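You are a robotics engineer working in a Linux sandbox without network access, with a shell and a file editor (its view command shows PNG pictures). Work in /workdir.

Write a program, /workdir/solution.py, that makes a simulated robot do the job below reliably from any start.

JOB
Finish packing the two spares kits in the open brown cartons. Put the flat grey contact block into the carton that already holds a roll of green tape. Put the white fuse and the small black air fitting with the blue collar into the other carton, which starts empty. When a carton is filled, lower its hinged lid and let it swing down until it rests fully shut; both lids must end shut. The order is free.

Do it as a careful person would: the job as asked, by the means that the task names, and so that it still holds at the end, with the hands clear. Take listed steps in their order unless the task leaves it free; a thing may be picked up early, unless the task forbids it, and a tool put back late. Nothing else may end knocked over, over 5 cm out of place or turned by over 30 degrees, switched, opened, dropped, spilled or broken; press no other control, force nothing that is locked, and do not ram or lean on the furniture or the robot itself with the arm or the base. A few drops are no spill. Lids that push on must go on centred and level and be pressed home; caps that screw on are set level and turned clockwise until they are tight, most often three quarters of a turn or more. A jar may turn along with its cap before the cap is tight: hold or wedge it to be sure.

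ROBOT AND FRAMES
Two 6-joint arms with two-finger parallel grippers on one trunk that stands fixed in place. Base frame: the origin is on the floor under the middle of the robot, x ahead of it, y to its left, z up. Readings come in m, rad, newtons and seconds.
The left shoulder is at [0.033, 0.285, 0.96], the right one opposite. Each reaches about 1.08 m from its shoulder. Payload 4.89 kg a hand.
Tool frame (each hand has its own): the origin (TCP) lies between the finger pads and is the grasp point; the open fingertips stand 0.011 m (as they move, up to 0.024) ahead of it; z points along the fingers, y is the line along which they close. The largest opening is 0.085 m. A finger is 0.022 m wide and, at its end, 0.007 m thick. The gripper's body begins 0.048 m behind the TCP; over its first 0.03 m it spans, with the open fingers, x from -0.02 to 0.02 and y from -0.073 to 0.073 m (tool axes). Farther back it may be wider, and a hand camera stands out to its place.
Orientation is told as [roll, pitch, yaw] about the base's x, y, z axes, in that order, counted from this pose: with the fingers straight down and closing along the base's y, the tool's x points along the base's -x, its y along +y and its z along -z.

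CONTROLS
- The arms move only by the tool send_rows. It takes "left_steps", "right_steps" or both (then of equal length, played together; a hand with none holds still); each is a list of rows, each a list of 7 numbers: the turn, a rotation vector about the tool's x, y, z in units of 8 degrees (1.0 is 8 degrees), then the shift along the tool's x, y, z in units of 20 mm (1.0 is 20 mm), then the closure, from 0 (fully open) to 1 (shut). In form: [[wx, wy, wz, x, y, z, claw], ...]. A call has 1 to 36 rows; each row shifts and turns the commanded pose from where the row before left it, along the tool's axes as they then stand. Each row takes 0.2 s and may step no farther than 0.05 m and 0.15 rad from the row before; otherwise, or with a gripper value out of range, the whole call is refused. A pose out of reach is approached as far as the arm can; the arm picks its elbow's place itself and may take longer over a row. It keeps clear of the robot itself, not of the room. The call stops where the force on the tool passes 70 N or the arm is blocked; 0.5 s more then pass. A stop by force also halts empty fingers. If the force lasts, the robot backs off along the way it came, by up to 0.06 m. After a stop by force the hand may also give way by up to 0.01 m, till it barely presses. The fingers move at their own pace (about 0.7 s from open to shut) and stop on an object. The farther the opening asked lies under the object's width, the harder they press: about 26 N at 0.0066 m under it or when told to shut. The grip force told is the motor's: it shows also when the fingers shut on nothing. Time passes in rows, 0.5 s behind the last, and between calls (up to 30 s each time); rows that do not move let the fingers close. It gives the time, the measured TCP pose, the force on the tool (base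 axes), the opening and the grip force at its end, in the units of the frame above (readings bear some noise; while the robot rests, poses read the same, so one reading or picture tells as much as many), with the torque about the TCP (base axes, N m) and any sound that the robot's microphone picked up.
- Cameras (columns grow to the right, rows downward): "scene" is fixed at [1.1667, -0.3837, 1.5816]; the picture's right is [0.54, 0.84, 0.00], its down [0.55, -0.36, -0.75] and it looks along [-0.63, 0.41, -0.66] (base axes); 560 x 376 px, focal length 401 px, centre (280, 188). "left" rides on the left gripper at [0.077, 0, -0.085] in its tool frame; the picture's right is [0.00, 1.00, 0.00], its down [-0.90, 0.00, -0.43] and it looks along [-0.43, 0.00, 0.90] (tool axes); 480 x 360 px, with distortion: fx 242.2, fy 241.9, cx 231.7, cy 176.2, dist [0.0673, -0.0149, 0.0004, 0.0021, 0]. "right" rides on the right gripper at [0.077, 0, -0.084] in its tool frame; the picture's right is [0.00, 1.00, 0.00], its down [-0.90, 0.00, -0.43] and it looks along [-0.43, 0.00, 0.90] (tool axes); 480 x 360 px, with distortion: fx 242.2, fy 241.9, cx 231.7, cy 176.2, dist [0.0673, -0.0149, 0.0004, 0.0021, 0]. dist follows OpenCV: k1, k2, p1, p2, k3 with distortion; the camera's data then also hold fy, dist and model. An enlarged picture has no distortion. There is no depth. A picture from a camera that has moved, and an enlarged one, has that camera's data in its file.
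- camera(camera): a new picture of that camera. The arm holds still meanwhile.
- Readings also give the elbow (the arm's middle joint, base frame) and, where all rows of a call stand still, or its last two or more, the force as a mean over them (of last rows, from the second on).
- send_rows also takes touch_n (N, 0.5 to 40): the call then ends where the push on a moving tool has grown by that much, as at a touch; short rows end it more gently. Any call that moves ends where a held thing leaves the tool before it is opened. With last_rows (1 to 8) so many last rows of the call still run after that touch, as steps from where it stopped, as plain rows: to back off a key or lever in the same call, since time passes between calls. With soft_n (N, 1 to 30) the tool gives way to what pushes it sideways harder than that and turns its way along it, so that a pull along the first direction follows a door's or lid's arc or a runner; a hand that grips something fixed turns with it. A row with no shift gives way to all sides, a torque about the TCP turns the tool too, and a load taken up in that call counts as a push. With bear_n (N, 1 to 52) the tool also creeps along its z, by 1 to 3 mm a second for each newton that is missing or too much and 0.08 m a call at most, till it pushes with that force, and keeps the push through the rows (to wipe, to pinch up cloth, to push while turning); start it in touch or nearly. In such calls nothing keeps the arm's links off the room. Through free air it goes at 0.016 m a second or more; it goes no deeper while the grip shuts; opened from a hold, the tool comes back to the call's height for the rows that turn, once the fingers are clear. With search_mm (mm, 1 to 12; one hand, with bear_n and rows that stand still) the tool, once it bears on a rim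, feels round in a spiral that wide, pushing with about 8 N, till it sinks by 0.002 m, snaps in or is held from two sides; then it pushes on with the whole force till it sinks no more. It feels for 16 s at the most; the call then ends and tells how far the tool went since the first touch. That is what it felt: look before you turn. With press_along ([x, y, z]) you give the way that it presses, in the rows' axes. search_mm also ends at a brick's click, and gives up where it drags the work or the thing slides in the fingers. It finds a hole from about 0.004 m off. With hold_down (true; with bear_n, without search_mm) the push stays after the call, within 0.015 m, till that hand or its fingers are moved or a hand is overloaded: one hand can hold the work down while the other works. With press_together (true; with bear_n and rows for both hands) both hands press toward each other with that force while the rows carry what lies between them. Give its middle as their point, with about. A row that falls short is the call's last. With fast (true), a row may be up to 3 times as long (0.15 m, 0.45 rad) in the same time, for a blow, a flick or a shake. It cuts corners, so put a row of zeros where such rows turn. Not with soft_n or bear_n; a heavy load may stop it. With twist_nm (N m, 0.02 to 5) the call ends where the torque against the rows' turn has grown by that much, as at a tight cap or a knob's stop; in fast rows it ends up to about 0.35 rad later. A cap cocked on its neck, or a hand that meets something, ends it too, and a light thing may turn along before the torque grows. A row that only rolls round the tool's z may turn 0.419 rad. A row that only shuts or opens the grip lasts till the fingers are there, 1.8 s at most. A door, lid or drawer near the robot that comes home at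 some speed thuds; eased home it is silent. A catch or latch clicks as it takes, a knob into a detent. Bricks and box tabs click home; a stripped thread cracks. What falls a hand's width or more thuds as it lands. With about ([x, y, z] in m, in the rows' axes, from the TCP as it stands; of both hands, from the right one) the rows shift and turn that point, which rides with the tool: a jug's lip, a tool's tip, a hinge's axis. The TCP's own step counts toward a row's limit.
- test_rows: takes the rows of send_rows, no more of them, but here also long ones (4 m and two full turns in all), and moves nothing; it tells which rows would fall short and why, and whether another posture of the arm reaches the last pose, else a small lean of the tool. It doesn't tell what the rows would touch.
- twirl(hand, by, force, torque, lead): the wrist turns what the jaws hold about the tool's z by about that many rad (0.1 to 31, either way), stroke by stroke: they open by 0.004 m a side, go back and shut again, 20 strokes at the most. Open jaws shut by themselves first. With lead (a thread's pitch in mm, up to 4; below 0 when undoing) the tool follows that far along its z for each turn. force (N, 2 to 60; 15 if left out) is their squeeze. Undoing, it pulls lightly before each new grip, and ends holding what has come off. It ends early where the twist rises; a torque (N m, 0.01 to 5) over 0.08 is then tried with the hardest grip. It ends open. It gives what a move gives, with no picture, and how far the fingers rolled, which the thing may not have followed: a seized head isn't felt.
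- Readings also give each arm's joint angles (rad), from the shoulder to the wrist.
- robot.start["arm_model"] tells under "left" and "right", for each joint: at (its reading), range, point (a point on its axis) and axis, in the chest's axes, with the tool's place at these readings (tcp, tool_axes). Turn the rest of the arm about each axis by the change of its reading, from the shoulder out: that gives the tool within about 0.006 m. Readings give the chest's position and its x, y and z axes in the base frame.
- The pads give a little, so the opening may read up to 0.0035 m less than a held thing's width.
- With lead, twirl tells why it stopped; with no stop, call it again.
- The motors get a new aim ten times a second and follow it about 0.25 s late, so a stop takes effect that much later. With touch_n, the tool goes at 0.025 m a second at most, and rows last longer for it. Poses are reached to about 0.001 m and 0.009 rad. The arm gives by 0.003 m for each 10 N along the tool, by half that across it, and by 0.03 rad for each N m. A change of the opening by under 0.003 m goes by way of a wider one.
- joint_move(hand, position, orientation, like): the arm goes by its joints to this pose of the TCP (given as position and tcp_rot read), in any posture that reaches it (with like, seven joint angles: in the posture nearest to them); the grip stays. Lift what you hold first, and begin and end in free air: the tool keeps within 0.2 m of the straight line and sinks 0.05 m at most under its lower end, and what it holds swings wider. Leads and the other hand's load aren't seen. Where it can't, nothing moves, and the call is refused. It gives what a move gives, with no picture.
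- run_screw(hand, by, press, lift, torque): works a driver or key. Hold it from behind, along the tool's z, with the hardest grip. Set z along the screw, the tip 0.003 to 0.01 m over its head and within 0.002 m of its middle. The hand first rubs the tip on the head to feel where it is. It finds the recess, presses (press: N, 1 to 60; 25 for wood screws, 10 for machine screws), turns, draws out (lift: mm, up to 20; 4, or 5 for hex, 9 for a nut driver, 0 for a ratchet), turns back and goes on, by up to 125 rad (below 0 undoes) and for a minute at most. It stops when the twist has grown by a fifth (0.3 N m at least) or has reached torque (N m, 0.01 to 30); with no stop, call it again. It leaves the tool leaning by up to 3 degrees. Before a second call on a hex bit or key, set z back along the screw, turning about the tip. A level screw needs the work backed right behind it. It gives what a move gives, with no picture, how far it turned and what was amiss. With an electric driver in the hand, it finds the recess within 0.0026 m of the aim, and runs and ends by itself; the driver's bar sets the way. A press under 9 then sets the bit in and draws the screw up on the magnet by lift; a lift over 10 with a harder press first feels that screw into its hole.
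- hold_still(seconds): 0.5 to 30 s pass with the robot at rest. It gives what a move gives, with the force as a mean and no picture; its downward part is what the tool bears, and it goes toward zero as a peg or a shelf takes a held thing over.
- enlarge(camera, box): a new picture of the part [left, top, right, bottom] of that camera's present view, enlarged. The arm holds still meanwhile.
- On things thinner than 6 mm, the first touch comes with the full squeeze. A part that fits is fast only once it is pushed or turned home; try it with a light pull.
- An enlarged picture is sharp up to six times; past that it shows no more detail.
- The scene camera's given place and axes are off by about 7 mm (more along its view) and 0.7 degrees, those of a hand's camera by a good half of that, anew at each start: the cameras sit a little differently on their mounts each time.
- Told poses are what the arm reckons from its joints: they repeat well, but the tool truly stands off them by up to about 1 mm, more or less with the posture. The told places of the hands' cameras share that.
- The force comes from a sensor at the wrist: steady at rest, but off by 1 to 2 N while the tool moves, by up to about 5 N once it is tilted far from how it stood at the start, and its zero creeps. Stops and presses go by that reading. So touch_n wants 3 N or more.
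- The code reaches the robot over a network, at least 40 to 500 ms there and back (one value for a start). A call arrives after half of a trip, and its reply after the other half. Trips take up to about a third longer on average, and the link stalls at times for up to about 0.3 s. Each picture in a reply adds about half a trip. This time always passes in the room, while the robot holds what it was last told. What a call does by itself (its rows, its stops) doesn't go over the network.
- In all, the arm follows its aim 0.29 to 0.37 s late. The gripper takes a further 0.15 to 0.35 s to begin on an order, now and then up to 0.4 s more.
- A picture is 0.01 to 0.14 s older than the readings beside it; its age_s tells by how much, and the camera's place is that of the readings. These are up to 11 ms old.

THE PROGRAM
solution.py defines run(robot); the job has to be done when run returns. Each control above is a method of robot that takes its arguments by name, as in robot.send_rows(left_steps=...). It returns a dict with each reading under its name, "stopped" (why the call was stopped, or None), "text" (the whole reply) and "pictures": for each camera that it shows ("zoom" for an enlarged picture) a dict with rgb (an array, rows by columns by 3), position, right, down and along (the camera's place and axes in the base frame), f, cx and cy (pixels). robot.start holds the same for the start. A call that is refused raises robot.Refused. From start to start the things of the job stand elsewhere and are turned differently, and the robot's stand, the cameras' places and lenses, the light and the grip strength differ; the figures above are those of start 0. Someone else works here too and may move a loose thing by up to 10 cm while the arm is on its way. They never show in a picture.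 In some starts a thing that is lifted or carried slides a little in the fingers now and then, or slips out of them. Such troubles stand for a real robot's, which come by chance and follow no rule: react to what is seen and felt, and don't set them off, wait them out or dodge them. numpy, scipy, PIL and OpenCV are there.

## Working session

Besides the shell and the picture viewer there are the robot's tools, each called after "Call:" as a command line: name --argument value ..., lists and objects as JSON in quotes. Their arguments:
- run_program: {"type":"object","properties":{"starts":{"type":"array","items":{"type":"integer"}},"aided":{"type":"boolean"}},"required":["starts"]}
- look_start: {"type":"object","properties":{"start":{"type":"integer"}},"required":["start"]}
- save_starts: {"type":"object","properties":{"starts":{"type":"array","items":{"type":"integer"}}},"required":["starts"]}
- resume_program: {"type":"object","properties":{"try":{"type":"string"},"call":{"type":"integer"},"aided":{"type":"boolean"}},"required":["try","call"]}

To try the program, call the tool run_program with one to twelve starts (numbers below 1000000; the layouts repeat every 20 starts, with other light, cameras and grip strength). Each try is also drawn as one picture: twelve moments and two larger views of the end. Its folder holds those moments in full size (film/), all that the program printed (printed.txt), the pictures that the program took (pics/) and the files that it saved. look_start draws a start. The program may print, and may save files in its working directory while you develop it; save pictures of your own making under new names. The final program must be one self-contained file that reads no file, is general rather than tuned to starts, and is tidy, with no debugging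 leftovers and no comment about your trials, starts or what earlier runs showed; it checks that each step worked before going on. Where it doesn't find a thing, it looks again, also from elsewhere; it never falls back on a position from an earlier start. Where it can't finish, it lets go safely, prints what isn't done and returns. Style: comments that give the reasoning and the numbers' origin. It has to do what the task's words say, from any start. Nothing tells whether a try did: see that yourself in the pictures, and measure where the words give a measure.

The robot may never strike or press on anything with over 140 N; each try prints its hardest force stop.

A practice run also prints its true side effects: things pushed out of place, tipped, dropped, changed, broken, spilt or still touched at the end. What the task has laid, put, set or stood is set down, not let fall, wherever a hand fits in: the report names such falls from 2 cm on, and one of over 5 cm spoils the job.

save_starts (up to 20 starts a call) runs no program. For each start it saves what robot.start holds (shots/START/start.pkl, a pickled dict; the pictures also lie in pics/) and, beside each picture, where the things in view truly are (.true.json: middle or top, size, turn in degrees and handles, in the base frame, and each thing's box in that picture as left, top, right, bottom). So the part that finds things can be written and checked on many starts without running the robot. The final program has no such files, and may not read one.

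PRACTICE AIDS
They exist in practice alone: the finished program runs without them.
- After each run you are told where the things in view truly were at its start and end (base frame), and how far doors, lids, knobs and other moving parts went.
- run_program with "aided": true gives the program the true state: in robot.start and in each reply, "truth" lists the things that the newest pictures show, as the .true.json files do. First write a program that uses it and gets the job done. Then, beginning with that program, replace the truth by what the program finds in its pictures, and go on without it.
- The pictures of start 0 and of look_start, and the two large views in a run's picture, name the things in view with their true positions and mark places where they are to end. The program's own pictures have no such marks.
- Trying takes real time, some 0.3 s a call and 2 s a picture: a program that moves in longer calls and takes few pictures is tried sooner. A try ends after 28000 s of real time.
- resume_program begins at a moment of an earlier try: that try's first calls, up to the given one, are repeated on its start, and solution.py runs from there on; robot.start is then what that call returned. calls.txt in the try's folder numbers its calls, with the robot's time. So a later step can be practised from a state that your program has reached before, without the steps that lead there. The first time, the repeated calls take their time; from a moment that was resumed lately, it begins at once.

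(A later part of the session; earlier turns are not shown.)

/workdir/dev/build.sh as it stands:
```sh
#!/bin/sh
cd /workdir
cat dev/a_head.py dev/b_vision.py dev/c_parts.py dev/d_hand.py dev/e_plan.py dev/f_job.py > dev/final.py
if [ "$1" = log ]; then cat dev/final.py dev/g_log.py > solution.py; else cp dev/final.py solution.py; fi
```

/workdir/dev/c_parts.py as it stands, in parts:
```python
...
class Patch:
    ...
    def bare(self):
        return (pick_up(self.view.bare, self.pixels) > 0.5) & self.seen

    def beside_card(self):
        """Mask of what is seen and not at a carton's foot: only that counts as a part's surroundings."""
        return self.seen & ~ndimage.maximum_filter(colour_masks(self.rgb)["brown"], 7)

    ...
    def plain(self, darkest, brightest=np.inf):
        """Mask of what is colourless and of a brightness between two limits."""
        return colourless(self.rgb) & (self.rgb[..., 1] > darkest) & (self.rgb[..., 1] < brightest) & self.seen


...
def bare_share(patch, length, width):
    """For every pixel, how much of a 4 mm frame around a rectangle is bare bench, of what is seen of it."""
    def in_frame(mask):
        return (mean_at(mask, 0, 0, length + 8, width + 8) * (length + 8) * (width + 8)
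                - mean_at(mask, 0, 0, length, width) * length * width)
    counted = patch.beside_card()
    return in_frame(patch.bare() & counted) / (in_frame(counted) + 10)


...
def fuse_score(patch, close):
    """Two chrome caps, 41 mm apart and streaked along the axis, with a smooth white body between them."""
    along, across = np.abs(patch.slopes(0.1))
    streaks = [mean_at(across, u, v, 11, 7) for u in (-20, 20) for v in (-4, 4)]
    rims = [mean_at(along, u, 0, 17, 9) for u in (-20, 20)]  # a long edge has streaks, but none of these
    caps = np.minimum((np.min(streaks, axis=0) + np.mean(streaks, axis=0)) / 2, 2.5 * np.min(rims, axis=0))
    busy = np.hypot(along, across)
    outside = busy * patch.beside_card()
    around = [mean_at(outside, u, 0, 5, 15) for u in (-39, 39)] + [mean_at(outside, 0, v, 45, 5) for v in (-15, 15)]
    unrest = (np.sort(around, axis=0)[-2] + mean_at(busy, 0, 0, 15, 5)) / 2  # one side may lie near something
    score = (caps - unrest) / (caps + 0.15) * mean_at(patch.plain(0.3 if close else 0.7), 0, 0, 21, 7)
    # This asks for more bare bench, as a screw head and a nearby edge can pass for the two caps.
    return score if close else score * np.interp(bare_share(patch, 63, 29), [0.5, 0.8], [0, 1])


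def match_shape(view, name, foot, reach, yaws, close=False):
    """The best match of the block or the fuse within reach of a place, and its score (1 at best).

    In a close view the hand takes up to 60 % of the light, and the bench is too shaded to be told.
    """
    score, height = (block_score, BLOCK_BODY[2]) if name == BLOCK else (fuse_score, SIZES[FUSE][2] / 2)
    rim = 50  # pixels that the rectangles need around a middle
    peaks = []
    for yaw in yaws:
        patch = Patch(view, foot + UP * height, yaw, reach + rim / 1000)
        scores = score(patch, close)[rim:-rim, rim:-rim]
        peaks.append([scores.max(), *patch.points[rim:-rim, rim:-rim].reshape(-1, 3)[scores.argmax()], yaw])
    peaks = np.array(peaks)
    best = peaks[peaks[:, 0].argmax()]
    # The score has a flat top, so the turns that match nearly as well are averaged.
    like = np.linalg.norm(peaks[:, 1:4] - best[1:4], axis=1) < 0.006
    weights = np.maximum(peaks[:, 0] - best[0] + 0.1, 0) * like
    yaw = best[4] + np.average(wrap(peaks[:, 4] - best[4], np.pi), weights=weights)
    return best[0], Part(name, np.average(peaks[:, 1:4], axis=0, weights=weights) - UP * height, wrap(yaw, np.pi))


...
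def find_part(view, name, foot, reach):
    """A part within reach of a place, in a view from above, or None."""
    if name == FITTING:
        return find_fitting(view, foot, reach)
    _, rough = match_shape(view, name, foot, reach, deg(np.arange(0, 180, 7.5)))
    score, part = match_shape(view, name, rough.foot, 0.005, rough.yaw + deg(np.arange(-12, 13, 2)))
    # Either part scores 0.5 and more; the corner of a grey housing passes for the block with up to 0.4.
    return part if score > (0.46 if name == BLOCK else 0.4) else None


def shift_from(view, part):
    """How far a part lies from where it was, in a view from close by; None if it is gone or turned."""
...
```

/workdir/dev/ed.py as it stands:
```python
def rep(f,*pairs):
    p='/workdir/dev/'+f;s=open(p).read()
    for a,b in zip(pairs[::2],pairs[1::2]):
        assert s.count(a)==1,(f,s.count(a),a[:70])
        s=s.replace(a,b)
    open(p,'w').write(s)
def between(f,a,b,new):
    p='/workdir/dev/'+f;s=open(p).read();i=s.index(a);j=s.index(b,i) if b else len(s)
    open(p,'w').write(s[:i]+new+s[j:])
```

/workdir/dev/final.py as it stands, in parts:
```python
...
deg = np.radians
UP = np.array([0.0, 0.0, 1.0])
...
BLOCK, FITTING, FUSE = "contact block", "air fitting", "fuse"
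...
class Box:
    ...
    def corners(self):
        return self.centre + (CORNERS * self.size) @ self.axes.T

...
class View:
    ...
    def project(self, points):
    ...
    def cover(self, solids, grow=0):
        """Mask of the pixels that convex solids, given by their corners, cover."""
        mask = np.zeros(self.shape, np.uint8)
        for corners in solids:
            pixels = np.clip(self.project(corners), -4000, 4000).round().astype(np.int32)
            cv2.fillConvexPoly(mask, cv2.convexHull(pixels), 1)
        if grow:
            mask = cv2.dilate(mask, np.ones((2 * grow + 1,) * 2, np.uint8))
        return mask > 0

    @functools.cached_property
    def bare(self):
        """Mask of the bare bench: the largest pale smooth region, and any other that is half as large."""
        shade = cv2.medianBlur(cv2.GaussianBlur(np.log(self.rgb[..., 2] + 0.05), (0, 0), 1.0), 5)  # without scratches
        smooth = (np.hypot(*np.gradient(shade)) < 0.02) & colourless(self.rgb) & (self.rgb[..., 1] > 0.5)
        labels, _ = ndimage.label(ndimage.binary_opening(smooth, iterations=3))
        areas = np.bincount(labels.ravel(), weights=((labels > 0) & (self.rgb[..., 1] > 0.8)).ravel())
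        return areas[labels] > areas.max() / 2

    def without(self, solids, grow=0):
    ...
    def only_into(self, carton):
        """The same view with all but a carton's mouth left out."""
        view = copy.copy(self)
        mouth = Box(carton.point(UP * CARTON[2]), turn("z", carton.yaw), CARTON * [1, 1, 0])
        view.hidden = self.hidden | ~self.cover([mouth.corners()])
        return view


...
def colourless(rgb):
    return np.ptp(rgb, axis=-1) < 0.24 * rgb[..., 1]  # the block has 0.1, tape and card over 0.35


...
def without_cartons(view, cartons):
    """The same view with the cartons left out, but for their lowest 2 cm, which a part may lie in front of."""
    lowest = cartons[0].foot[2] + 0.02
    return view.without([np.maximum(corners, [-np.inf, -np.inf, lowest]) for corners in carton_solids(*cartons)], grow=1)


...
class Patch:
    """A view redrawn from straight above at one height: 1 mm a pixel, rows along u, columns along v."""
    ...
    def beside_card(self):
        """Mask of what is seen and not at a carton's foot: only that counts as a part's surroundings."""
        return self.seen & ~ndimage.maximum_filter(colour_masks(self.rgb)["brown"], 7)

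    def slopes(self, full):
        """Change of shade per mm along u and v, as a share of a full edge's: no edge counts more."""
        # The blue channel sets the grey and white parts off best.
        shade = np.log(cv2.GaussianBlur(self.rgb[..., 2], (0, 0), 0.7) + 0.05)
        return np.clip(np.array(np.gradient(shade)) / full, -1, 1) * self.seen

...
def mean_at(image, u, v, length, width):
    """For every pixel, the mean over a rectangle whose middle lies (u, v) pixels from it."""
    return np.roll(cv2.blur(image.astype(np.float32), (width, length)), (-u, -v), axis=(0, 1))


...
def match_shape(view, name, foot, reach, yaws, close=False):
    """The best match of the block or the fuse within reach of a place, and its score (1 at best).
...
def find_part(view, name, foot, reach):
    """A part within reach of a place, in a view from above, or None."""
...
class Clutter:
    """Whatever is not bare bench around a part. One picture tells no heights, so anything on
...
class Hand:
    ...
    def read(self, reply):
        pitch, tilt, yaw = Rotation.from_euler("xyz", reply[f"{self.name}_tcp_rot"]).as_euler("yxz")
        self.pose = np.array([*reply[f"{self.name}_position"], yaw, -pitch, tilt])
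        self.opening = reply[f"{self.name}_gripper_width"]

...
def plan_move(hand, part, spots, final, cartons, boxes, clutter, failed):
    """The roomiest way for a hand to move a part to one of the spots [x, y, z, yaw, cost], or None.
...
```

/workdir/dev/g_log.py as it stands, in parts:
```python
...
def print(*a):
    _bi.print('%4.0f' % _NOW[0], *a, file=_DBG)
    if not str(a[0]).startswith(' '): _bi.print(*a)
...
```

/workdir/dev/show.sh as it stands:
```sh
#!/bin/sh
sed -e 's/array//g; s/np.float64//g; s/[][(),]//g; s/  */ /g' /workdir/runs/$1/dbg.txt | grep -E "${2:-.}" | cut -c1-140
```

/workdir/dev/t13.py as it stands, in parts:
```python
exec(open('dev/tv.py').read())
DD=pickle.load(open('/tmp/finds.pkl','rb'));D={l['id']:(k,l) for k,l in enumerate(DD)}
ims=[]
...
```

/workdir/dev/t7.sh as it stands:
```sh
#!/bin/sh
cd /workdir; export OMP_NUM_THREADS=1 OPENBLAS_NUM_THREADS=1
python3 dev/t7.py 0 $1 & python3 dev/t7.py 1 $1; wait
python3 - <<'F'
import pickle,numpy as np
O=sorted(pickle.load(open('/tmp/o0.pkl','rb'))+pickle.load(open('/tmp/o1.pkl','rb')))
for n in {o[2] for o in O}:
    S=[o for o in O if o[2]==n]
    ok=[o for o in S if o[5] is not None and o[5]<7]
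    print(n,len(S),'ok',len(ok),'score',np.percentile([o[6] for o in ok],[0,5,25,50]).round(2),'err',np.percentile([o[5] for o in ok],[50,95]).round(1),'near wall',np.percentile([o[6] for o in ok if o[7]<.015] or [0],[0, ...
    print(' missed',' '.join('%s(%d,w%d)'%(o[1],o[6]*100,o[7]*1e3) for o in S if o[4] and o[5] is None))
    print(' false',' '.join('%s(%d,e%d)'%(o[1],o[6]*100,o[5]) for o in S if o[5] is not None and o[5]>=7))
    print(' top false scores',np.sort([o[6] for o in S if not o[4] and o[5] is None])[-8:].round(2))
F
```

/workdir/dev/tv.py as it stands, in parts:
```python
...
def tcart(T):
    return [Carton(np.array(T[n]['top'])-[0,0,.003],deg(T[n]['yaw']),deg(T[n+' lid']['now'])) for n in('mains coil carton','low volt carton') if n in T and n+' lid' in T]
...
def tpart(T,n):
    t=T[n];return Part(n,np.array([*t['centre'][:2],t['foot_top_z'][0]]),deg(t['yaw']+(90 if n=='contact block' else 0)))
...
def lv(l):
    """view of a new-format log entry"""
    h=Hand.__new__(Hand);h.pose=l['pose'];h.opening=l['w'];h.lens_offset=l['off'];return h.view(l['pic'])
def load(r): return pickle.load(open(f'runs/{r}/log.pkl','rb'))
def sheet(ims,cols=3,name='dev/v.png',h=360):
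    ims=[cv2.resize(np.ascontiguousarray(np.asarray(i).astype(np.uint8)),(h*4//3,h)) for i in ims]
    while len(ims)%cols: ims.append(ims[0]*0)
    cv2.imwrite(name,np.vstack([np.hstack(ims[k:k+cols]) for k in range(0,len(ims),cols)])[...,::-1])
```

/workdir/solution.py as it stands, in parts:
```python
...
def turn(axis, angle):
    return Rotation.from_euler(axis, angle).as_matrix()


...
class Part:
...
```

```bash
cd /workdir && cat > dev/t15.py <<'E'
exec(open('dev/tv.py').read())
D=pickle.load(open('/tmp/finds.pkl','rb'));O=pickle.load(open('/tmp/o0.pkl','rb'))+pickle.load(open('/tmp/o1.pkl','rb'));A=[];F=[]
for o in O:
    if o[2]!=FUSE or o[5] is None: continue
    l=D[o[0]];t=tpart(l['truth'],FUSE);t.foot[2]=.8
    rng=np.random.default_rng(o[0]);C=[replace(c,foot=c.foot+[*rng.normal(0,.002,2),0]) for c in l['C']];v=without_cartons(lv(l),C)
    if o[5]<7: s,p=match_shape(v,FUSE,t.foot,0.006,t.yaw+deg(np.arange(-8,9,4)))
    else: p=find_part(v,FUSE,l['foot'],l['reach']);s=o[6]
    pa=Patch(v,p.foot+UP*.007,p.yaw,0.04);al,ac=np.abs(pa.slopes(.1));ac2=ac*pa.beside_card()
    f=(s,mean_at(ac,0,0,19,23)[40,40],mean_at(ac2,0,0,19,23)[40,40],mean_at(colourless(pa.rgb),0,0,51,9)[40,40])
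    (A if o[5]<7 else F).append(f)
A=np.array(A);F=np.array(F);print(np.percentile(A,[0,2,5,50,95],axis=0));print(A[np.argsort(A[:,2])[:6]]);print(np.percentile(F,[0,50,80,95,100],axis=0));print(F[np.argsort(-F[:,2])[:6]])
E
python3 dev/t15.py
```

```text
[[0.44 0.25 0.25 0.95]
 [0.48 0.29 0.29 0.97]
 [0.51 0.3  0.3  1.  ]
 [0.63 0.4  0.4  1.  ]
 [0.68 0.58 0.54 1.  ]]
[[0.69 0.25 0.25 1.  ]
 [0.67 0.28 0.28 1.  ]
 [0.71 0.29 0.29 1.  ]
 [0.66 0.29 0.29 1.  ]
 [0.7  0.3  0.3  1.  ]
 [0.67 0.3  0.3  1.  ]]
[[0.4  0.01 0.01 0.76]
 [0.48 0.07 0.07 0.94]
 [0.53 0.09 0.08 0.96]
 [0.55 0.16 0.12 1.  ]
 [0.57 0.29 0.19 1.  ]]
[[0.52 0.19 0.19 1.  ]
 [0.48 0.13 0.13 1.  ]
 [0.43 0.29 0.12 0.96]
 [0.48 0.1  0.1  0.95]
 [0.45 0.1  0.1  0.95]
 [0.45 0.09 0.09 0.95]]
```

```bash
cd /workdir && python3 - <<'E'
import sys; sys.path.insert(0,'dev')
from ed import rep, between
between('c_parts.py','    score = (caps - unrest)','def match_shape','''    # A screw head and a nearby edge can pass for the caps, but lack the body's sides (0.25 and more).
    sides = np.interp(mean_at(across * patch.beside_card(), 0, 0, 19, 23), [0.1, 0.24], [0, 1])
    score = (caps - unrest) / (caps + 0.15) * sides * mean_at(patch.plain(0.3 if close else 0.7), 0, 0, 21, 7)
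    return score if close else score * np.interp(bare_share(patch, 63, 29), [0.4, 0.7], [0, 1])


''')
rep('c_parts.py','''    def beside_card(self):''','''    @functools.cached_property
    def beside_card(self):''')
s=open('dev/c_parts.py').read().replace('patch.beside_card()','patch.beside_card').replace('''    counted = patch.beside_card
    return in_frame(patch.bare() & counted) / (in_frame(counted) + 10)''','''    return in_frame(patch.bare() & patch.beside_card) / (in_frame(patch.beside_card) + 10)''')
open('dev/c_parts.py','w').write(s)
E
dev/build.sh log; dev/t7.sh fuse
```

```text
fuse 318 ok 178 score [0.41 0.45 0.55 0.62] err [2.5 4.6] near wall [0.45 0.53 0.59 0.67]
 missed 17_120#60(33,w4) 17_120#71(27,w4) 17_120#73(39,w4) 17_125#123(23,w7) 17_125#129(31,w7) 17_128#79(34,w42) 17_128#85(34,w42) 17_128#97(34,w42) 17_128#135(32,w42) 17_128#145(20,w42) 17_128#151(10,w42) 17_128#160(22,w42)
 false 17_128#158(40,e402)
 top false scores [0.29 0.3  0.3  0.32 0.36 0.38 0.39 0.39]
```

```bash
cd /workdir && python3 - <<'E'
import sys; sys.path.insert(0,'dev')
from ed import rep
rep('c_parts.py','''    # Either part scores 0.5 and more; the corner of a grey housing passes for the block with up to 0.4.
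''','''    # In full view either part scores 0.5 and more; a grey housing's corner passes for the block with about 0.4.
''')
E
dev/build.sh log; cat dev/h_drop.py >> solution.py; cat > dev/t16.py <<'E'
exec(open('dev/tv.py').read())
import collections;R=collections.defaultdict(list)
for r in sorted(glob.glob('runs/01[0-9]*/log.pkl'))[int(sys.argv[1]):]:
    r=r.split('/')[1]
    for k,l in enumerate(load(r)):
        if l.get('tag')!='shift' or l['part']['name'] not in l['truth']: continue
        p=Part(**l['part']);t=tpart(l['truth'],p.name);d=(t.foot-p.foot)[:2]
        if np.linalg.norm(d)>.006: continue
        s=shift_from(lv(l),p);n=p.name+str(p.upright)
        e=None if s is None else s[:2]@turn('z',l['pose'][3])[:2,:2]*1e3
        R[n].append(e is not None and abs(e[0])<13 and abs(e[1])<9)
        if not R[n][-1]: print(r[1:3]+r[9:],k,n[:5],e,end=' | ')
print({n:(sum(v),len(v)) for n,v in R.items()})
E
python3 dev/t16.py 0
```

```text
1154 9 conta None | 1154 11 conta None | 1154 13 conta None | 1154 15 conta None | 1154 17 conta None | 1154 19 conta None | 1154 21 conta None | 1262 41 air f None | 1264 21 air f None | 1264 24 air f None | 1362 13 conta None | 1362 34 air f None | 1367 56 fuseF None | 15104 28 fuseF None | 17133 42 air f None | 17133 45 air f None | 17133 48 air f None | 17133 51 air f None | 17133 54 air f None | 17133 57 air f None | {'contact blockFalse': (np.int64(127), 135), 'air fittingTrue': (np.int64(82), 82), 'fuseFalse': (np.int64(142), 144), 'air fittingFalse': (np.int64(30), 40)}
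```

Call:
run_program --starts '[140,145,148,153]' --aided true

```text
start 140: the program ran to its end; ended at 402 s after 194 calls; force stops 0; side effects: none; picture: runs/018_start140/film.png
truly, at the start (base frame, m): contact block middle [0.64, 0.03, 0.808], turned -90.0 degrees; mains coil carton top [0.67, 0.2, 0.803], turned 0.0 degrees; mains coil carton lid middle [0.67, 0.308, 0.955], turned to 110.1 degrees (shut 0.0, open 150.0); fuse middle [0.66, -0.07, 0.807], turned -90.0 degrees; low volt carton top [0.65, -0.25, 0.803], turned 180.0 degrees; air fitting middle [0.74, -0.02, 0.811], turned -90.0 degrees; low volt carton lid middle [0.65, -0.359, 0.955], turned to 110.1 degrees (shut 0.0, open 150.0); carton middle [0.65, -0.25, 0.838], turned 180.0 degrees; lower button middle [0.82, -0.336, 0.858], slid to -0.0 (shut 0.0, open 0.004); pick button middle [0.82, -0.289, 0.858], slid to -0.0 (shut 0.0, open 0.004); test button middle [0.82, -0.383, 0.858], slid to -0.0 (shut 0.0, open 0.004); stop button middle [0.82, -0.242, 0.858], slid to -0.0 (shut 0.0, open 0.004); mark button middle [0.82, -0.43, 0.858], slid to -0.0 (shut 0.0, open 0.004); run button middle [0.82, -0.195, 0.858], slid to -0.0 (shut 0.0, open 0.004); jaw switch middle [0.87, -0.324, 0.861], turned to -45.0 degrees (shut -45.0, open 45.0); reset button middle [0.82, -0.477, 0.858], slid to -0.0 (shut 0.0, open 0.004)
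truly, at the end (base frame, m): mains coil carton lid middle [0.67, 0.197, 0.878], turned to -0.0 degrees (shut 0.0, open 150.0); fuse middle [0.628, -0.251, 0.81], turned -1.0 degrees; low volt carton top [0.65, -0.25, 0.803], turned 180.0 degrees; air fitting middle [0.681, -0.252, 0.811], turned 82.0 degrees; low volt carton lid middle [0.65, -0.247, 0.878], turned to -0.0 degrees (shut 0.0, open 150.0)
truly, parts that move: mains coil carton lid turns from 0 (shut) to 150 (open) degrees: 110.1 at the start, -0 to 110.1 on the way, -0 at the end; low volt carton lid turns from 0 (shut) to 150 (open) degrees: 110.1 at the start, -0 to 110.1 on the way, -0 at the end; lower button slides from 0 (shut) to 4 (open) mm: -0 at the start, -0 to -0 on the way, -0 at the end; pick button slides from 0 (shut) to 4 (open) mm: -0 at the start, -0 to -0 on the way, -0 at the end; test button slides from 0 (shut) to 4 (open) mm: -0 at the start, -0 to -0 on the way, -0 at the end; stop button slides from 0 (shut) to 4 (open) mm: -0 at the start, -0 to -0 on the way, -0 at the end; mark button slides from 0 (shut) to 4 (open) mm: -0 at the start, -0 to -0 on the way, -0 at the end; run button slides from 0 (shut) to 4 (open) mm: -0 at the start, -0 to -0 on the way, -0 at the end
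The contact block: test drop.
The air fitting: test drop.
The fuse: test drop.
The fuse: it no longer lies where it did.
Both kits are packed and shut.
time 402.4

start 145: the program ran to its end; ended at 384 s after 214 calls; force stops 0; side effects: none; picture: runs/018_start145/film.png
truly, at the start (base frame, m): contact block middle [0.59, 0.13, 0.808], turned -90.0 degrees; mains coil carton top [0.62, 0.3, 0.803], turned 0.0 degrees; mains coil carton lid middle [0.62, 0.408, 0.955], turned to 110.1 degrees (shut 0.0, open 150.0); fuse middle [0.61, 0.03, 0.807], turned -90.0 degrees; low volt carton top [0.6, -0.15, 0.803], turned 180.0 degrees; air fitting middle [0.69, 0.08, 0.811], turned -90.0 degrees; low volt carton lid middle [0.6, -0.259, 0.955], turned to 110.1 degrees (shut 0.0, open 150.0); carton middle [0.62, 0.3, 0.838], turned 0.0 degrees; insulating tape middle [0.62, 0.3, 0.812], turned -90.0 degrees; carton middle [0.6, -0.15, 0.838], turned 180.0 degrees
truly, at the end (base frame, m): mains coil carton lid middle [0.62, 0.297, 0.878], turned to -0.0 degrees (shut 0.0, open 150.0); fuse middle [0.587, -0.152, 0.81], turned 180.0 degrees; low volt carton top [0.6, -0.15, 0.803], turned 180.0 degrees; air fitting middle [0.566, 0.089, 0.811], turned 88.0 degrees; low volt carton lid middle [0.6, -0.259, 0.955], turned to 110.1 degrees (shut 0.0, open 150.0); worn jaw pad middle [0.57, 0.54, 0.802], turned -90.0 degrees
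truly, parts that move: mains coil carton lid turns from 0 (shut) to 150 (open) degrees: 110.1 at the start, -0 to 110.1 on the way, -0 at the end; low volt carton lid turns from 0 (shut) to 150 (open) degrees: 110.1 at the start, 110.1 to 110.1 on the way, 110.1 at the end; stop button slides from 0 (shut) to 4 (open) mm: -0 at the start, -0 to -0 on the way, -0 at the end; pick button slides from 0 (shut) to 4 (open) mm: -0 at the start, -0 to -0 on the way, -0 at the end; run button slides from 0 (shut) to 4 (open) mm: -0 at the start, -0 to -0 on the way, -0 at the end; lower button slides from 0 (shut) to 4 (open) mm: -0 at the start, -0 to -0 on the way, -0 at the end; test button slides from 0 (shut) to 4 (open) mm: -0 at the start, -0 to -0 on the way, -0 at the end; belt speed dial turns from -60 (shut) to 60 (open) degrees: 0 at the start, 0 to 0 on the way, 0 at the end
The contact block: it no longer lies where it did.
The contact block: test drop.
The air fitting: test drop.
The air fitting is nowhere to be seen on the bench.
The fuse: test drop.
Not done: the air fitting is not in the carton without tape; the lid of the carton without tape is not shut.
time 384.4

start 148: the program ran to its end; ended at 617 s after 274 calls; force stops 0; side effects: aux block on the floor; picture: runs/018_start148/film.png
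truly, at the start (base frame, m): contact block middle [0.59, 0.08, 0.808], turned -90.0 degrees; mains coil carton top [0.62, 0.25, 0.803], turned 0.0 degrees; mains coil carton lid middle [0.62, 0.358, 0.955], turned to 110.1 degrees (shut 0.0, open 150.0); fuse middle [0.61, -0.02, 0.807], turned -90.0 degrees; low volt carton top [0.6, -0.2, 0.803], turned 180.0 degrees; air fitting middle [0.69, 0.03, 0.811], turned -90.0 degrees; low volt carton lid middle [0.6, -0.309, 0.955], turned to 110.1 degrees (shut 0.0, open 150.0); carton middle [0.62, 0.25, 0.838], turned 0.0 degrees; insulating tape middle [0.62, 0.25, 0.812], turned -90.0 degrees
truly, at the end (base frame, m): contact block middle [0.219, 0.166, 0.008], turned 118.0 degrees; mains coil carton top [0.62, 0.25, 0.803], turned 0.0 degrees; mains coil carton lid middle [0.62, 0.358, 0.955], turned to 110.1 degrees (shut 0.0, open 150.0); fuse middle [0.58, -0.199, 0.81], turned 0.0 degrees; low volt carton top [0.599, -0.2, 0.803], turned -179.0 degrees; air fitting middle [0.63, -0.2, 0.814], turned -74.0 degrees; low volt carton lid middle [0.599, -0.197, 0.878], turned to -0.0 degrees (shut 0.0, open 150.0); worn jaw pad middle [0.57, 0.49, 0.802], turned -90.0 degrees
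truly, parts that move: mains coil carton lid turns from 0 (shut) to 150 (open) degrees: 110.1 at the start, 110.1 to 110.1 on the way, 110.1 at the end; low volt carton lid turns from 0 (shut) to 150 (open) degrees: 110.1 at the start, -0 to 110.3 on the way, -0 at the end; stop button slides from 0 (shut) to 4 (open) mm: -0 at the start, -0 to -0 on the way, -0 at the end; pick button slides from 0 (shut) to 4 (open) mm: -0 at the start, -0 to -0 on the way, -0 at the end; run button slides from 0 (shut) to 4 (open) mm: -0 at the start, -0 to -0 on the way, -0 at the end; lower button slides from 0 (shut) to 4 (open) mm: -0 at the start, -0 to -0 on the way, -0 at the end; test button slides from 0 (shut) to 4 (open) mm: -0 at the start, -0 to -0 on the way, -0 at the end; belt speed dial turns from -60 (shut) to 60 (open) degrees: 0 at the start, 0 to 0 on the way, 0 at the end
The contact block: test drop.
The contact block is nowhere to be seen on the bench.
The air fitting: test drop.
The air fitting: it slipped out of the fingers.
The fuse: test drop.
Not done: the contact block is not in the carton with the tape; the lid of the carton with the tape is not shut.
time 616.7

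start 153: the program ran to its end; ended at 739 s after 391 calls; force stops 0; side effects: none; picture: runs/018_start153/film.png
truly, at the start (base frame, m): contact block middle [0.69, 0.08, 0.808], turned -90.0 degrees; mains coil carton top [0.72, 0.25, 0.803], turned 0.0 degrees; mains coil carton lid middle [0.72, 0.359, 0.955], turned to 110.1 degrees (shut 0.0, open 150.0); fuse middle [0.71, -0.02, 0.807], turned -90.0 degrees; low volt carton top [0.7, -0.2, 0.803], turned -180.0 degrees; air fitting middle [0.79, 0.03, 0.811], turned -90.0 degrees; low volt carton lid middle [0.7, -0.309, 0.955], turned to 110.1 degrees (shut 0.0, open 150.0)
truly, at the end (base frame, m): mains coil carton lid middle [0.72, 0.247, 0.878], turned to -0.0 degrees (shut 0.0, open 150.0); fuse middle [0.708, -0.202, 0.81], turned 1.0 degrees; low volt carton top [0.697, -0.2, 0.803], turned -178.0 degrees; air fitting middle [0.783, -0.182, 0.808], turned -72.0 degrees; low volt carton lid middle [0.7, -0.309, 0.955], turned to 110.5 degrees (shut 0.0, open 150.0)
truly, parts that move: mains coil carton lid turns from 0 (shut) to 150 (open) degrees: 110.1 at the start, -0 to 110.1 on the way, -0 at the end; low volt carton lid turns from 0 (shut) to 150 (open) degrees: 110.1 at the start, 110.1 to 110.5 on the way, 110.5 at the end; stop button slides from 0 (shut) to 4 (open) mm: -0 at the start, -0 to -0 on the way, -0 at the end; pick button slides from 0 (shut) to 4 (open) mm: -0 at the start, -0 to -0 on the way, -0 at the end; run button slides from 0 (shut) to 4 (open) mm: -0 at the start, -0 to -0 on the way, -0 at the end; lower button slides from 0 (shut) to 4 (open) mm: -0 at the start, -0 to -0 on the way, -0 at the end; test button slides from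 0 (shut) to 4 (open) mm: -0 at the start, -0 to -0 on the way, -0 at the end; belt speed dial turns from -60 (shut) to 60 (open) degrees: 0 at the start, 0 to 0 on the way, 0 at the end
The contact block: test drop.
The air fitting: test drop.
The air fitting: there is no room for the fingers around it.
The air fitting: there is no room for the fingers around it.
The air fitting: there is no room for the fingers around it.
The air fitting: there is no room for the fingers around it.
The air fitting: there is no room for the fingers around it.
The air fitting: there is no room for the fingers around it.
The air fitting: there is no room for the fingers around it.
The air fitting: there is no room for the fingers around it.
The air fitting: there is no room for the fingers around it.
The fuse: test drop.
Not done: the air fitting is not in the carton without tape; the lid of the carton without tape is not shut.
time 739.1
```

```bash
cd /workdir && dev/show.sh 018_start145 | grep -A6 'DROP air' | cut -c1-110; dev/show.sh 018_start153 | grep -A22 'DROP air' | grep -v 'None err' | cut -c1-110; python3 - <<'E'
exec(open('dev/tv.py').read())
def best(L,n):
    out=[]
    for k,l in enumerate(L):
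        if l.get('tag')=='find' and l['name']==n and n in l['truth'] and k>20:
            v=lv(l);px=v.project(np.array(l['truth'][n]['centre']));out.append((np.linalg.norm(px-np.array(v.shape[::-1])/2),k))
    return [k for _,k in sorted(out)]
A=load('018_start145');B=load('018_start153')
ka=[k for k in best(A,FITTING) if A[k]['truth'][FITTING]['tilt']>30][:2];kb=[k for k in best(B,FITTING) if B[k]['truth'][FITTING]['tilt']>30][:1];print(ka,kb)
sheet([A[k]['pic']['rgb'] for k in ka]+[B[k]['pic']['rgb'] for k in kb])
E
```

```text
 194 DROP air fitting 13
 194 The air fitting: test drop.
 197 TRUE air f 0.566 0.089 0.811 88.0 180
 197 #30 carton 600.6 -150.7 799.9 180.1 110. 1.0
 201 #32 find air f 0.11 None err None sc 0
 204 #33 find air f 0.19 None err None sc 0
 205 #34 find air f 0.19 None err None sc 0
 176 DROP air fitting 12
 176 The air fitting: test drop.
 179 TRUE air f 0.783 -0.182 0.808 -72.0 98
 179 #26 carton 698.2 -199.3 800.2 181.5 110.2 1.0
 201 #35 find air f 0.19 782.5 -182.2 800.1 -140 False err -0.5 -0.2 4.1 -68 98 sc 0
 207 #37 find air f 0.11 781.9 -183.1 800.1 -137 False err -1.1 -1.1 4.1 -65 98 sc 0
 207 plan right None 3.6s
 207 plan left None 3.8s
 207 The air fitting: there is no room for the fingers around it.
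[48, 35] [56]
```

View /workdir/dev/v.png

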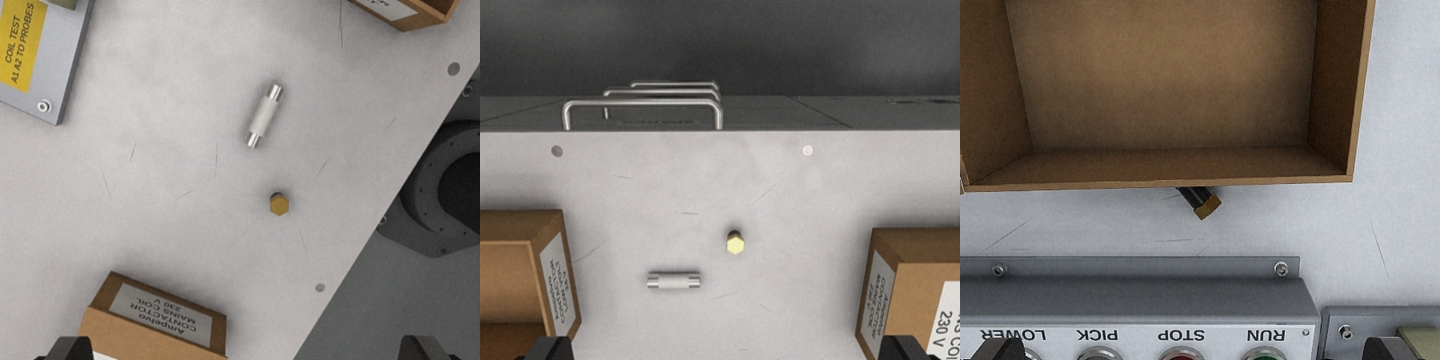

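```bash
cd /workdir && cat > dev/t17.py <<'E'
exec(open('dev/tv.py').read())
B=load('018_start153');l=B[37];v=lv(l);cs=tcart(l['truth'])
p=find_part(without_cartons(v,cs),FITTING,l['foot'],.11);cl=Clutter(v,p,cs)
for n,s in(('left',1),('right',-1)):
    h=Hand.__new__(Hand);h.name=n;h.side=s;h.base=np.array([.06,s*.42,.96])
    pl=plan_move(h,p,np.array([[.75,.03,.8,y,0] for y in deg([-30,0,30])]),False,cs,[],cl,[])
    print(n,pl and (pl.width,pl.opening,np.degrees(pl.pick[3:]),pl.cost))
# hues
A=load('018_start145');H=[]
def hue(v,m):
    r,g,b=np.log(v.rgb[m]+.02).T;return np.percentile(np.stack([r-g,g-b,(g-b)-2.2*(r-g)],1),[1,50,99],axis=0).T.ravel()
for k in (48,35,33,34):
    l=A[k];v=lv(l);c=np.array(l['truth'][FITTING]['centre'])+UP*.012
    print('brass',hue(v,v.cover([Box(c,np.eye(3),np.array([.01,.01,0])).corners()])))
for r in sorted(glob.glob('runs/01[0-8]*/log.pkl'))[::4]:
    L=load(r.split('/')[1])
    for l in L[:4]:
        cs=[c for c in tcart(l['truth']) if np.linalg.norm((c.foot-l['pose'][:3])[:2])<.1 and abs(c.yaw)>1]
        if l['pic'].get('dist') is None and cs:
            v=lv(l).only_into(cs[0]);m=ndimage.binary_erosion(~v.hidden,iterations=6);print('card',hue(v,m))
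E
python3 dev/t17.py
```

```text
left None
right (np.float64(0.018), np.float64(0.03), array([ 28.35, -20.  ,   0.  ]), np.float64(14.670614471867438))
brass [ 0.12  0.19  0.22  0.23  0.66  0.73 -0.03  0.24  0.32]
brass [-0.03 -0.02  0.01  0.21  0.26  0.27  0.2   0.29  0.33]
brass [0.07 0.14 0.17 0.4  0.58 0.64 0.21 0.29 0.34]Traceback (most recent call last):
  File "/workdir/dev/t17.py", line 14, in <module>
    print('brass',hue(v,v.cover([Box(c,np.eye(3),np.array([.01,.01,0])).corners()])))
                  ~~~^^^^^^^^^^^^^^^^^^^^^^^^^^^^^^^^^^^^^^^^^^^^^^^^^^^^^^^^^^^^^^^
  File "/workdir/dev/t17.py", line 11, in hue
    r,g,b=np.log(v.rgb[m]+.02).T;return np.percentile(np.stack([r-g,g-b,(g-b)-2.2*(r-g)],1),[1,50,99],axis=0).T.ravel()
                                        ~~~~~~~~~~~~~^^^^^^^^^^^^^^^^^^^^^^^^^^^^^^^^^^^^^^^^^^^^^^^^^^^^^^^^
    return _quantile_unchecked(
        a, q, axis, out, overwrite_input, method, keepdims, weights)
    return _ureduce(a,
                    func=_quantile_ureduce_func,
    ...<5 lines>...
                    overwrite_input=overwrite_input,
                    method=method)
    r = func(a, **kwargs)
    result = _quantile(arr,
                       quantiles=q,
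    ...<2 lines>...
                       out=out,
                       weights=wgt)
    slices_having_nans = np.isnan(arr[-1, ...])
                                  ~~~^^^^^^^^^
IndexError: index -1 is out of bounds for axis 0 with size 0
```

```bash
cd /workdir; ls; ls dev; wc -l dev/[a-f]_*.py; cat dev/build.sh; cat dev/a_head.py
```

```text
dev
pics
runs
shots
solution.py
start0
a_head.py
b_vision.py
build.sh
c_parts.py
d_hand.py
e_plan.py
ed.py
f_job.py
final.py
g_log.py
gv.py
h_drop.py
i_resume.py
lib0.py
lib1.py
m_left_0.png
m_left_10.png
m_right_0.png
m_right_10.png
m_scene_0.png
m_scene_10.png
plan0.py
show.sh
t1.py
t10.py
t11.py
t12.py
t13.py
t14.py
t15.py
t16.py
t17.py
t2.py
t3.py
t4.py
t5.py
t6.py
t7.py
t7.sh
t8.py
t9.py
tv.py
v.png
  131 dev/a_head.py
  243 dev/b_vision.py
  207 dev/c_parts.py
  151 dev/d_hand.py
  144 dev/e_plan.py
  388 dev/f_job.py
 1264 total
#!/bin/sh
cd /workdir
cat dev/a_head.py dev/b_vision.py dev/c_parts.py dev/d_hand.py dev/e_plan.py dev/f_job.py > dev/final.py
if [ "$1" = log ]; then cat dev/final.py dev/g_log.py > solution.py; else cp dev/final.py solution.py; fi
"""Pack two spares kits: three parts go into two cartons, then both lids are shut.

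Lengths are in m and angles in rad, in the base frame, unless a comment says otherwise.
"""
import contextlib
import copy
import functools
import itertools
from dataclasses import dataclass, field, replace

import cv2
import numpy as np
from scipy import ndimage
from scipy.spatial.transform import Rotation

deg = np.radians
UP = np.array([0.0, 0.0, 1.0])

# Sizes of the things of the job.
CARTON = np.array([0.124, 0.160, 0.076])  # outside: along the hinge, toward the hinge, high
WALL, FLOOR = 0.004, 0.003
LID = np.array([0.124, 0.166, 0.003])     # along the hinge, from the hinge, thick
HINGE = np.array([0.0, 0.080, 0.077])     # from the middle of the carton's underside
TAPE = np.array([0.062, 0.062, 0.019])
BLOCK, FITTING, FUSE = "contact block", "air fitting", "fuse"
# Along the part, across it, high.
SIZES = {BLOCK: np.array([0.076, 0.052, 0.016]), FITTING: np.array([0.018, 0.018, 0.024]),
         FUSE: np.array([0.051, 0.014, 0.014])}
BLOCK_BODY = np.array([0.066, 0.052, 0.013])  # without its two clips
LYING_COLLAR = np.array([0.011, 0.0, 0.012])  # what shows of it, from the middle of the fitting's underside

# Only the first guess for a bench's height: the cartons' size in the pictures
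# gives the real one, and the fingertips feel for it before each grip.
USUAL_BENCH = 0.80
MAX_OPENING = 0.085
LENS = np.array([0.077, 0.0, -0.085])  # a hand's camera, in its tool frame


# ---------------------------------------------------------------- geometry

def turn(axis, angle):
    return Rotation.from_euler(axis, angle).as_matrix()


def wrap(angle, period=2 * np.pi):
    return (angle + period / 2) % period - period / 2


CORNERS = np.array(list(itertools.product((-0.5, 0.5), repeat=3)))


@dataclass
class Box:
    centre: np.ndarray
    axes: np.ndarray
    size: np.ndarray

    def corners(self):
        return self.centre + (CORNERS * self.size) @ self.axes.T

    def distance(self, points):
        """Distance of points from the box, below zero inside it."""
        beyond = np.abs((points - self.centre) @ self.axes) - self.size / 2
        return np.linalg.norm(np.maximum(beyond, 0), axis=-1) + np.minimum(beyond.max(axis=-1), 0)


def standing_box(foot, yaw, size):
    return Box(foot + UP * size[2] / 2, turn("z", yaw), size)


@dataclass
class Carton:
    """Its own axes: x along the hinge, y toward the hinge, z up."""
    foot: np.ndarray   # middle of the underside
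    yaw: float
    lid: float         # 0 is shut

    def point(self, local):
        return self.foot + np.asarray(local) @ turn("z", self.yaw).T

    def body(self):
        return standing_box(self.foot, self.yaw, CARTON)

    def lid_axes(self, angle):
        """Columns: along the hinge, from the free edge to the hinge, out of the lid's back."""
        return turn("z", self.yaw) @ turn("x", -angle)

    def lid_box(self):
        axes = self.lid_axes(self.lid)
        return Box(self.point(HINGE) + axes @ [0, -LID[1] / 2, LID[2] / 2], axes, LID)

    def inset(self, points):
        """How far points lie inside the four walls, seen from above."""
        return -Box(self.foot, turn("z", self.yaw), np.append(CARTON[:2] - 2 * WALL, 9.0)).distance(points)

    def wall_distance(self, points):
        return np.maximum(self.body().distance(points), self.inset(points))


def tip_ahead(opening):
    """How far the fingertips stand ahead of the TCP.

    Each finger swings on a 57.5 mm link; that gives the stated 11 mm open and 24 mm shut.
    """
    return np.sqrt(0.0575 ** 2 - (opening / 2 - 0.0055) ** 2) - 0.033


def finger_outline(opening):
    """Corner points of one finger's outer side, tip first (tool frame, x and y > 0).

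    Taken from pictures of the gripper in profile, at three openings.
    """
    half, tip = opening / 2, tip_ahead(opening)
    return np.array([[0.011, half, tip], [0.011, half + 0.007, tip], [0.011, half + 0.014, tip - 0.010],
                     [0.015, half + 0.015, tip - 0.040], [0.012, half + 0.034, tip - 0.048],
                     [0.020, 0.065 + 0.09 * opening, tip - 0.092], [0.020, 0.060, tip - 0.100]])


@dataclass
class Part:
    name: str
    foot: np.ndarray   # middle of the underside
    yaw: float         # of its length
    upright: bool = False  # a fitting on its base, which can be gripped from any side

    def box(self):
        lying = self.name == FITTING and not self.upright
        return standing_box(self.foot, self.yaw, SIZES[self.name][::-1] if lying else SIZES[self.name])

    def collar(self):
        return self.foot + (UP * SIZES[FITTING][2] if self.upright else turn("z", self.yaw) @ LYING_COLLAR)
```

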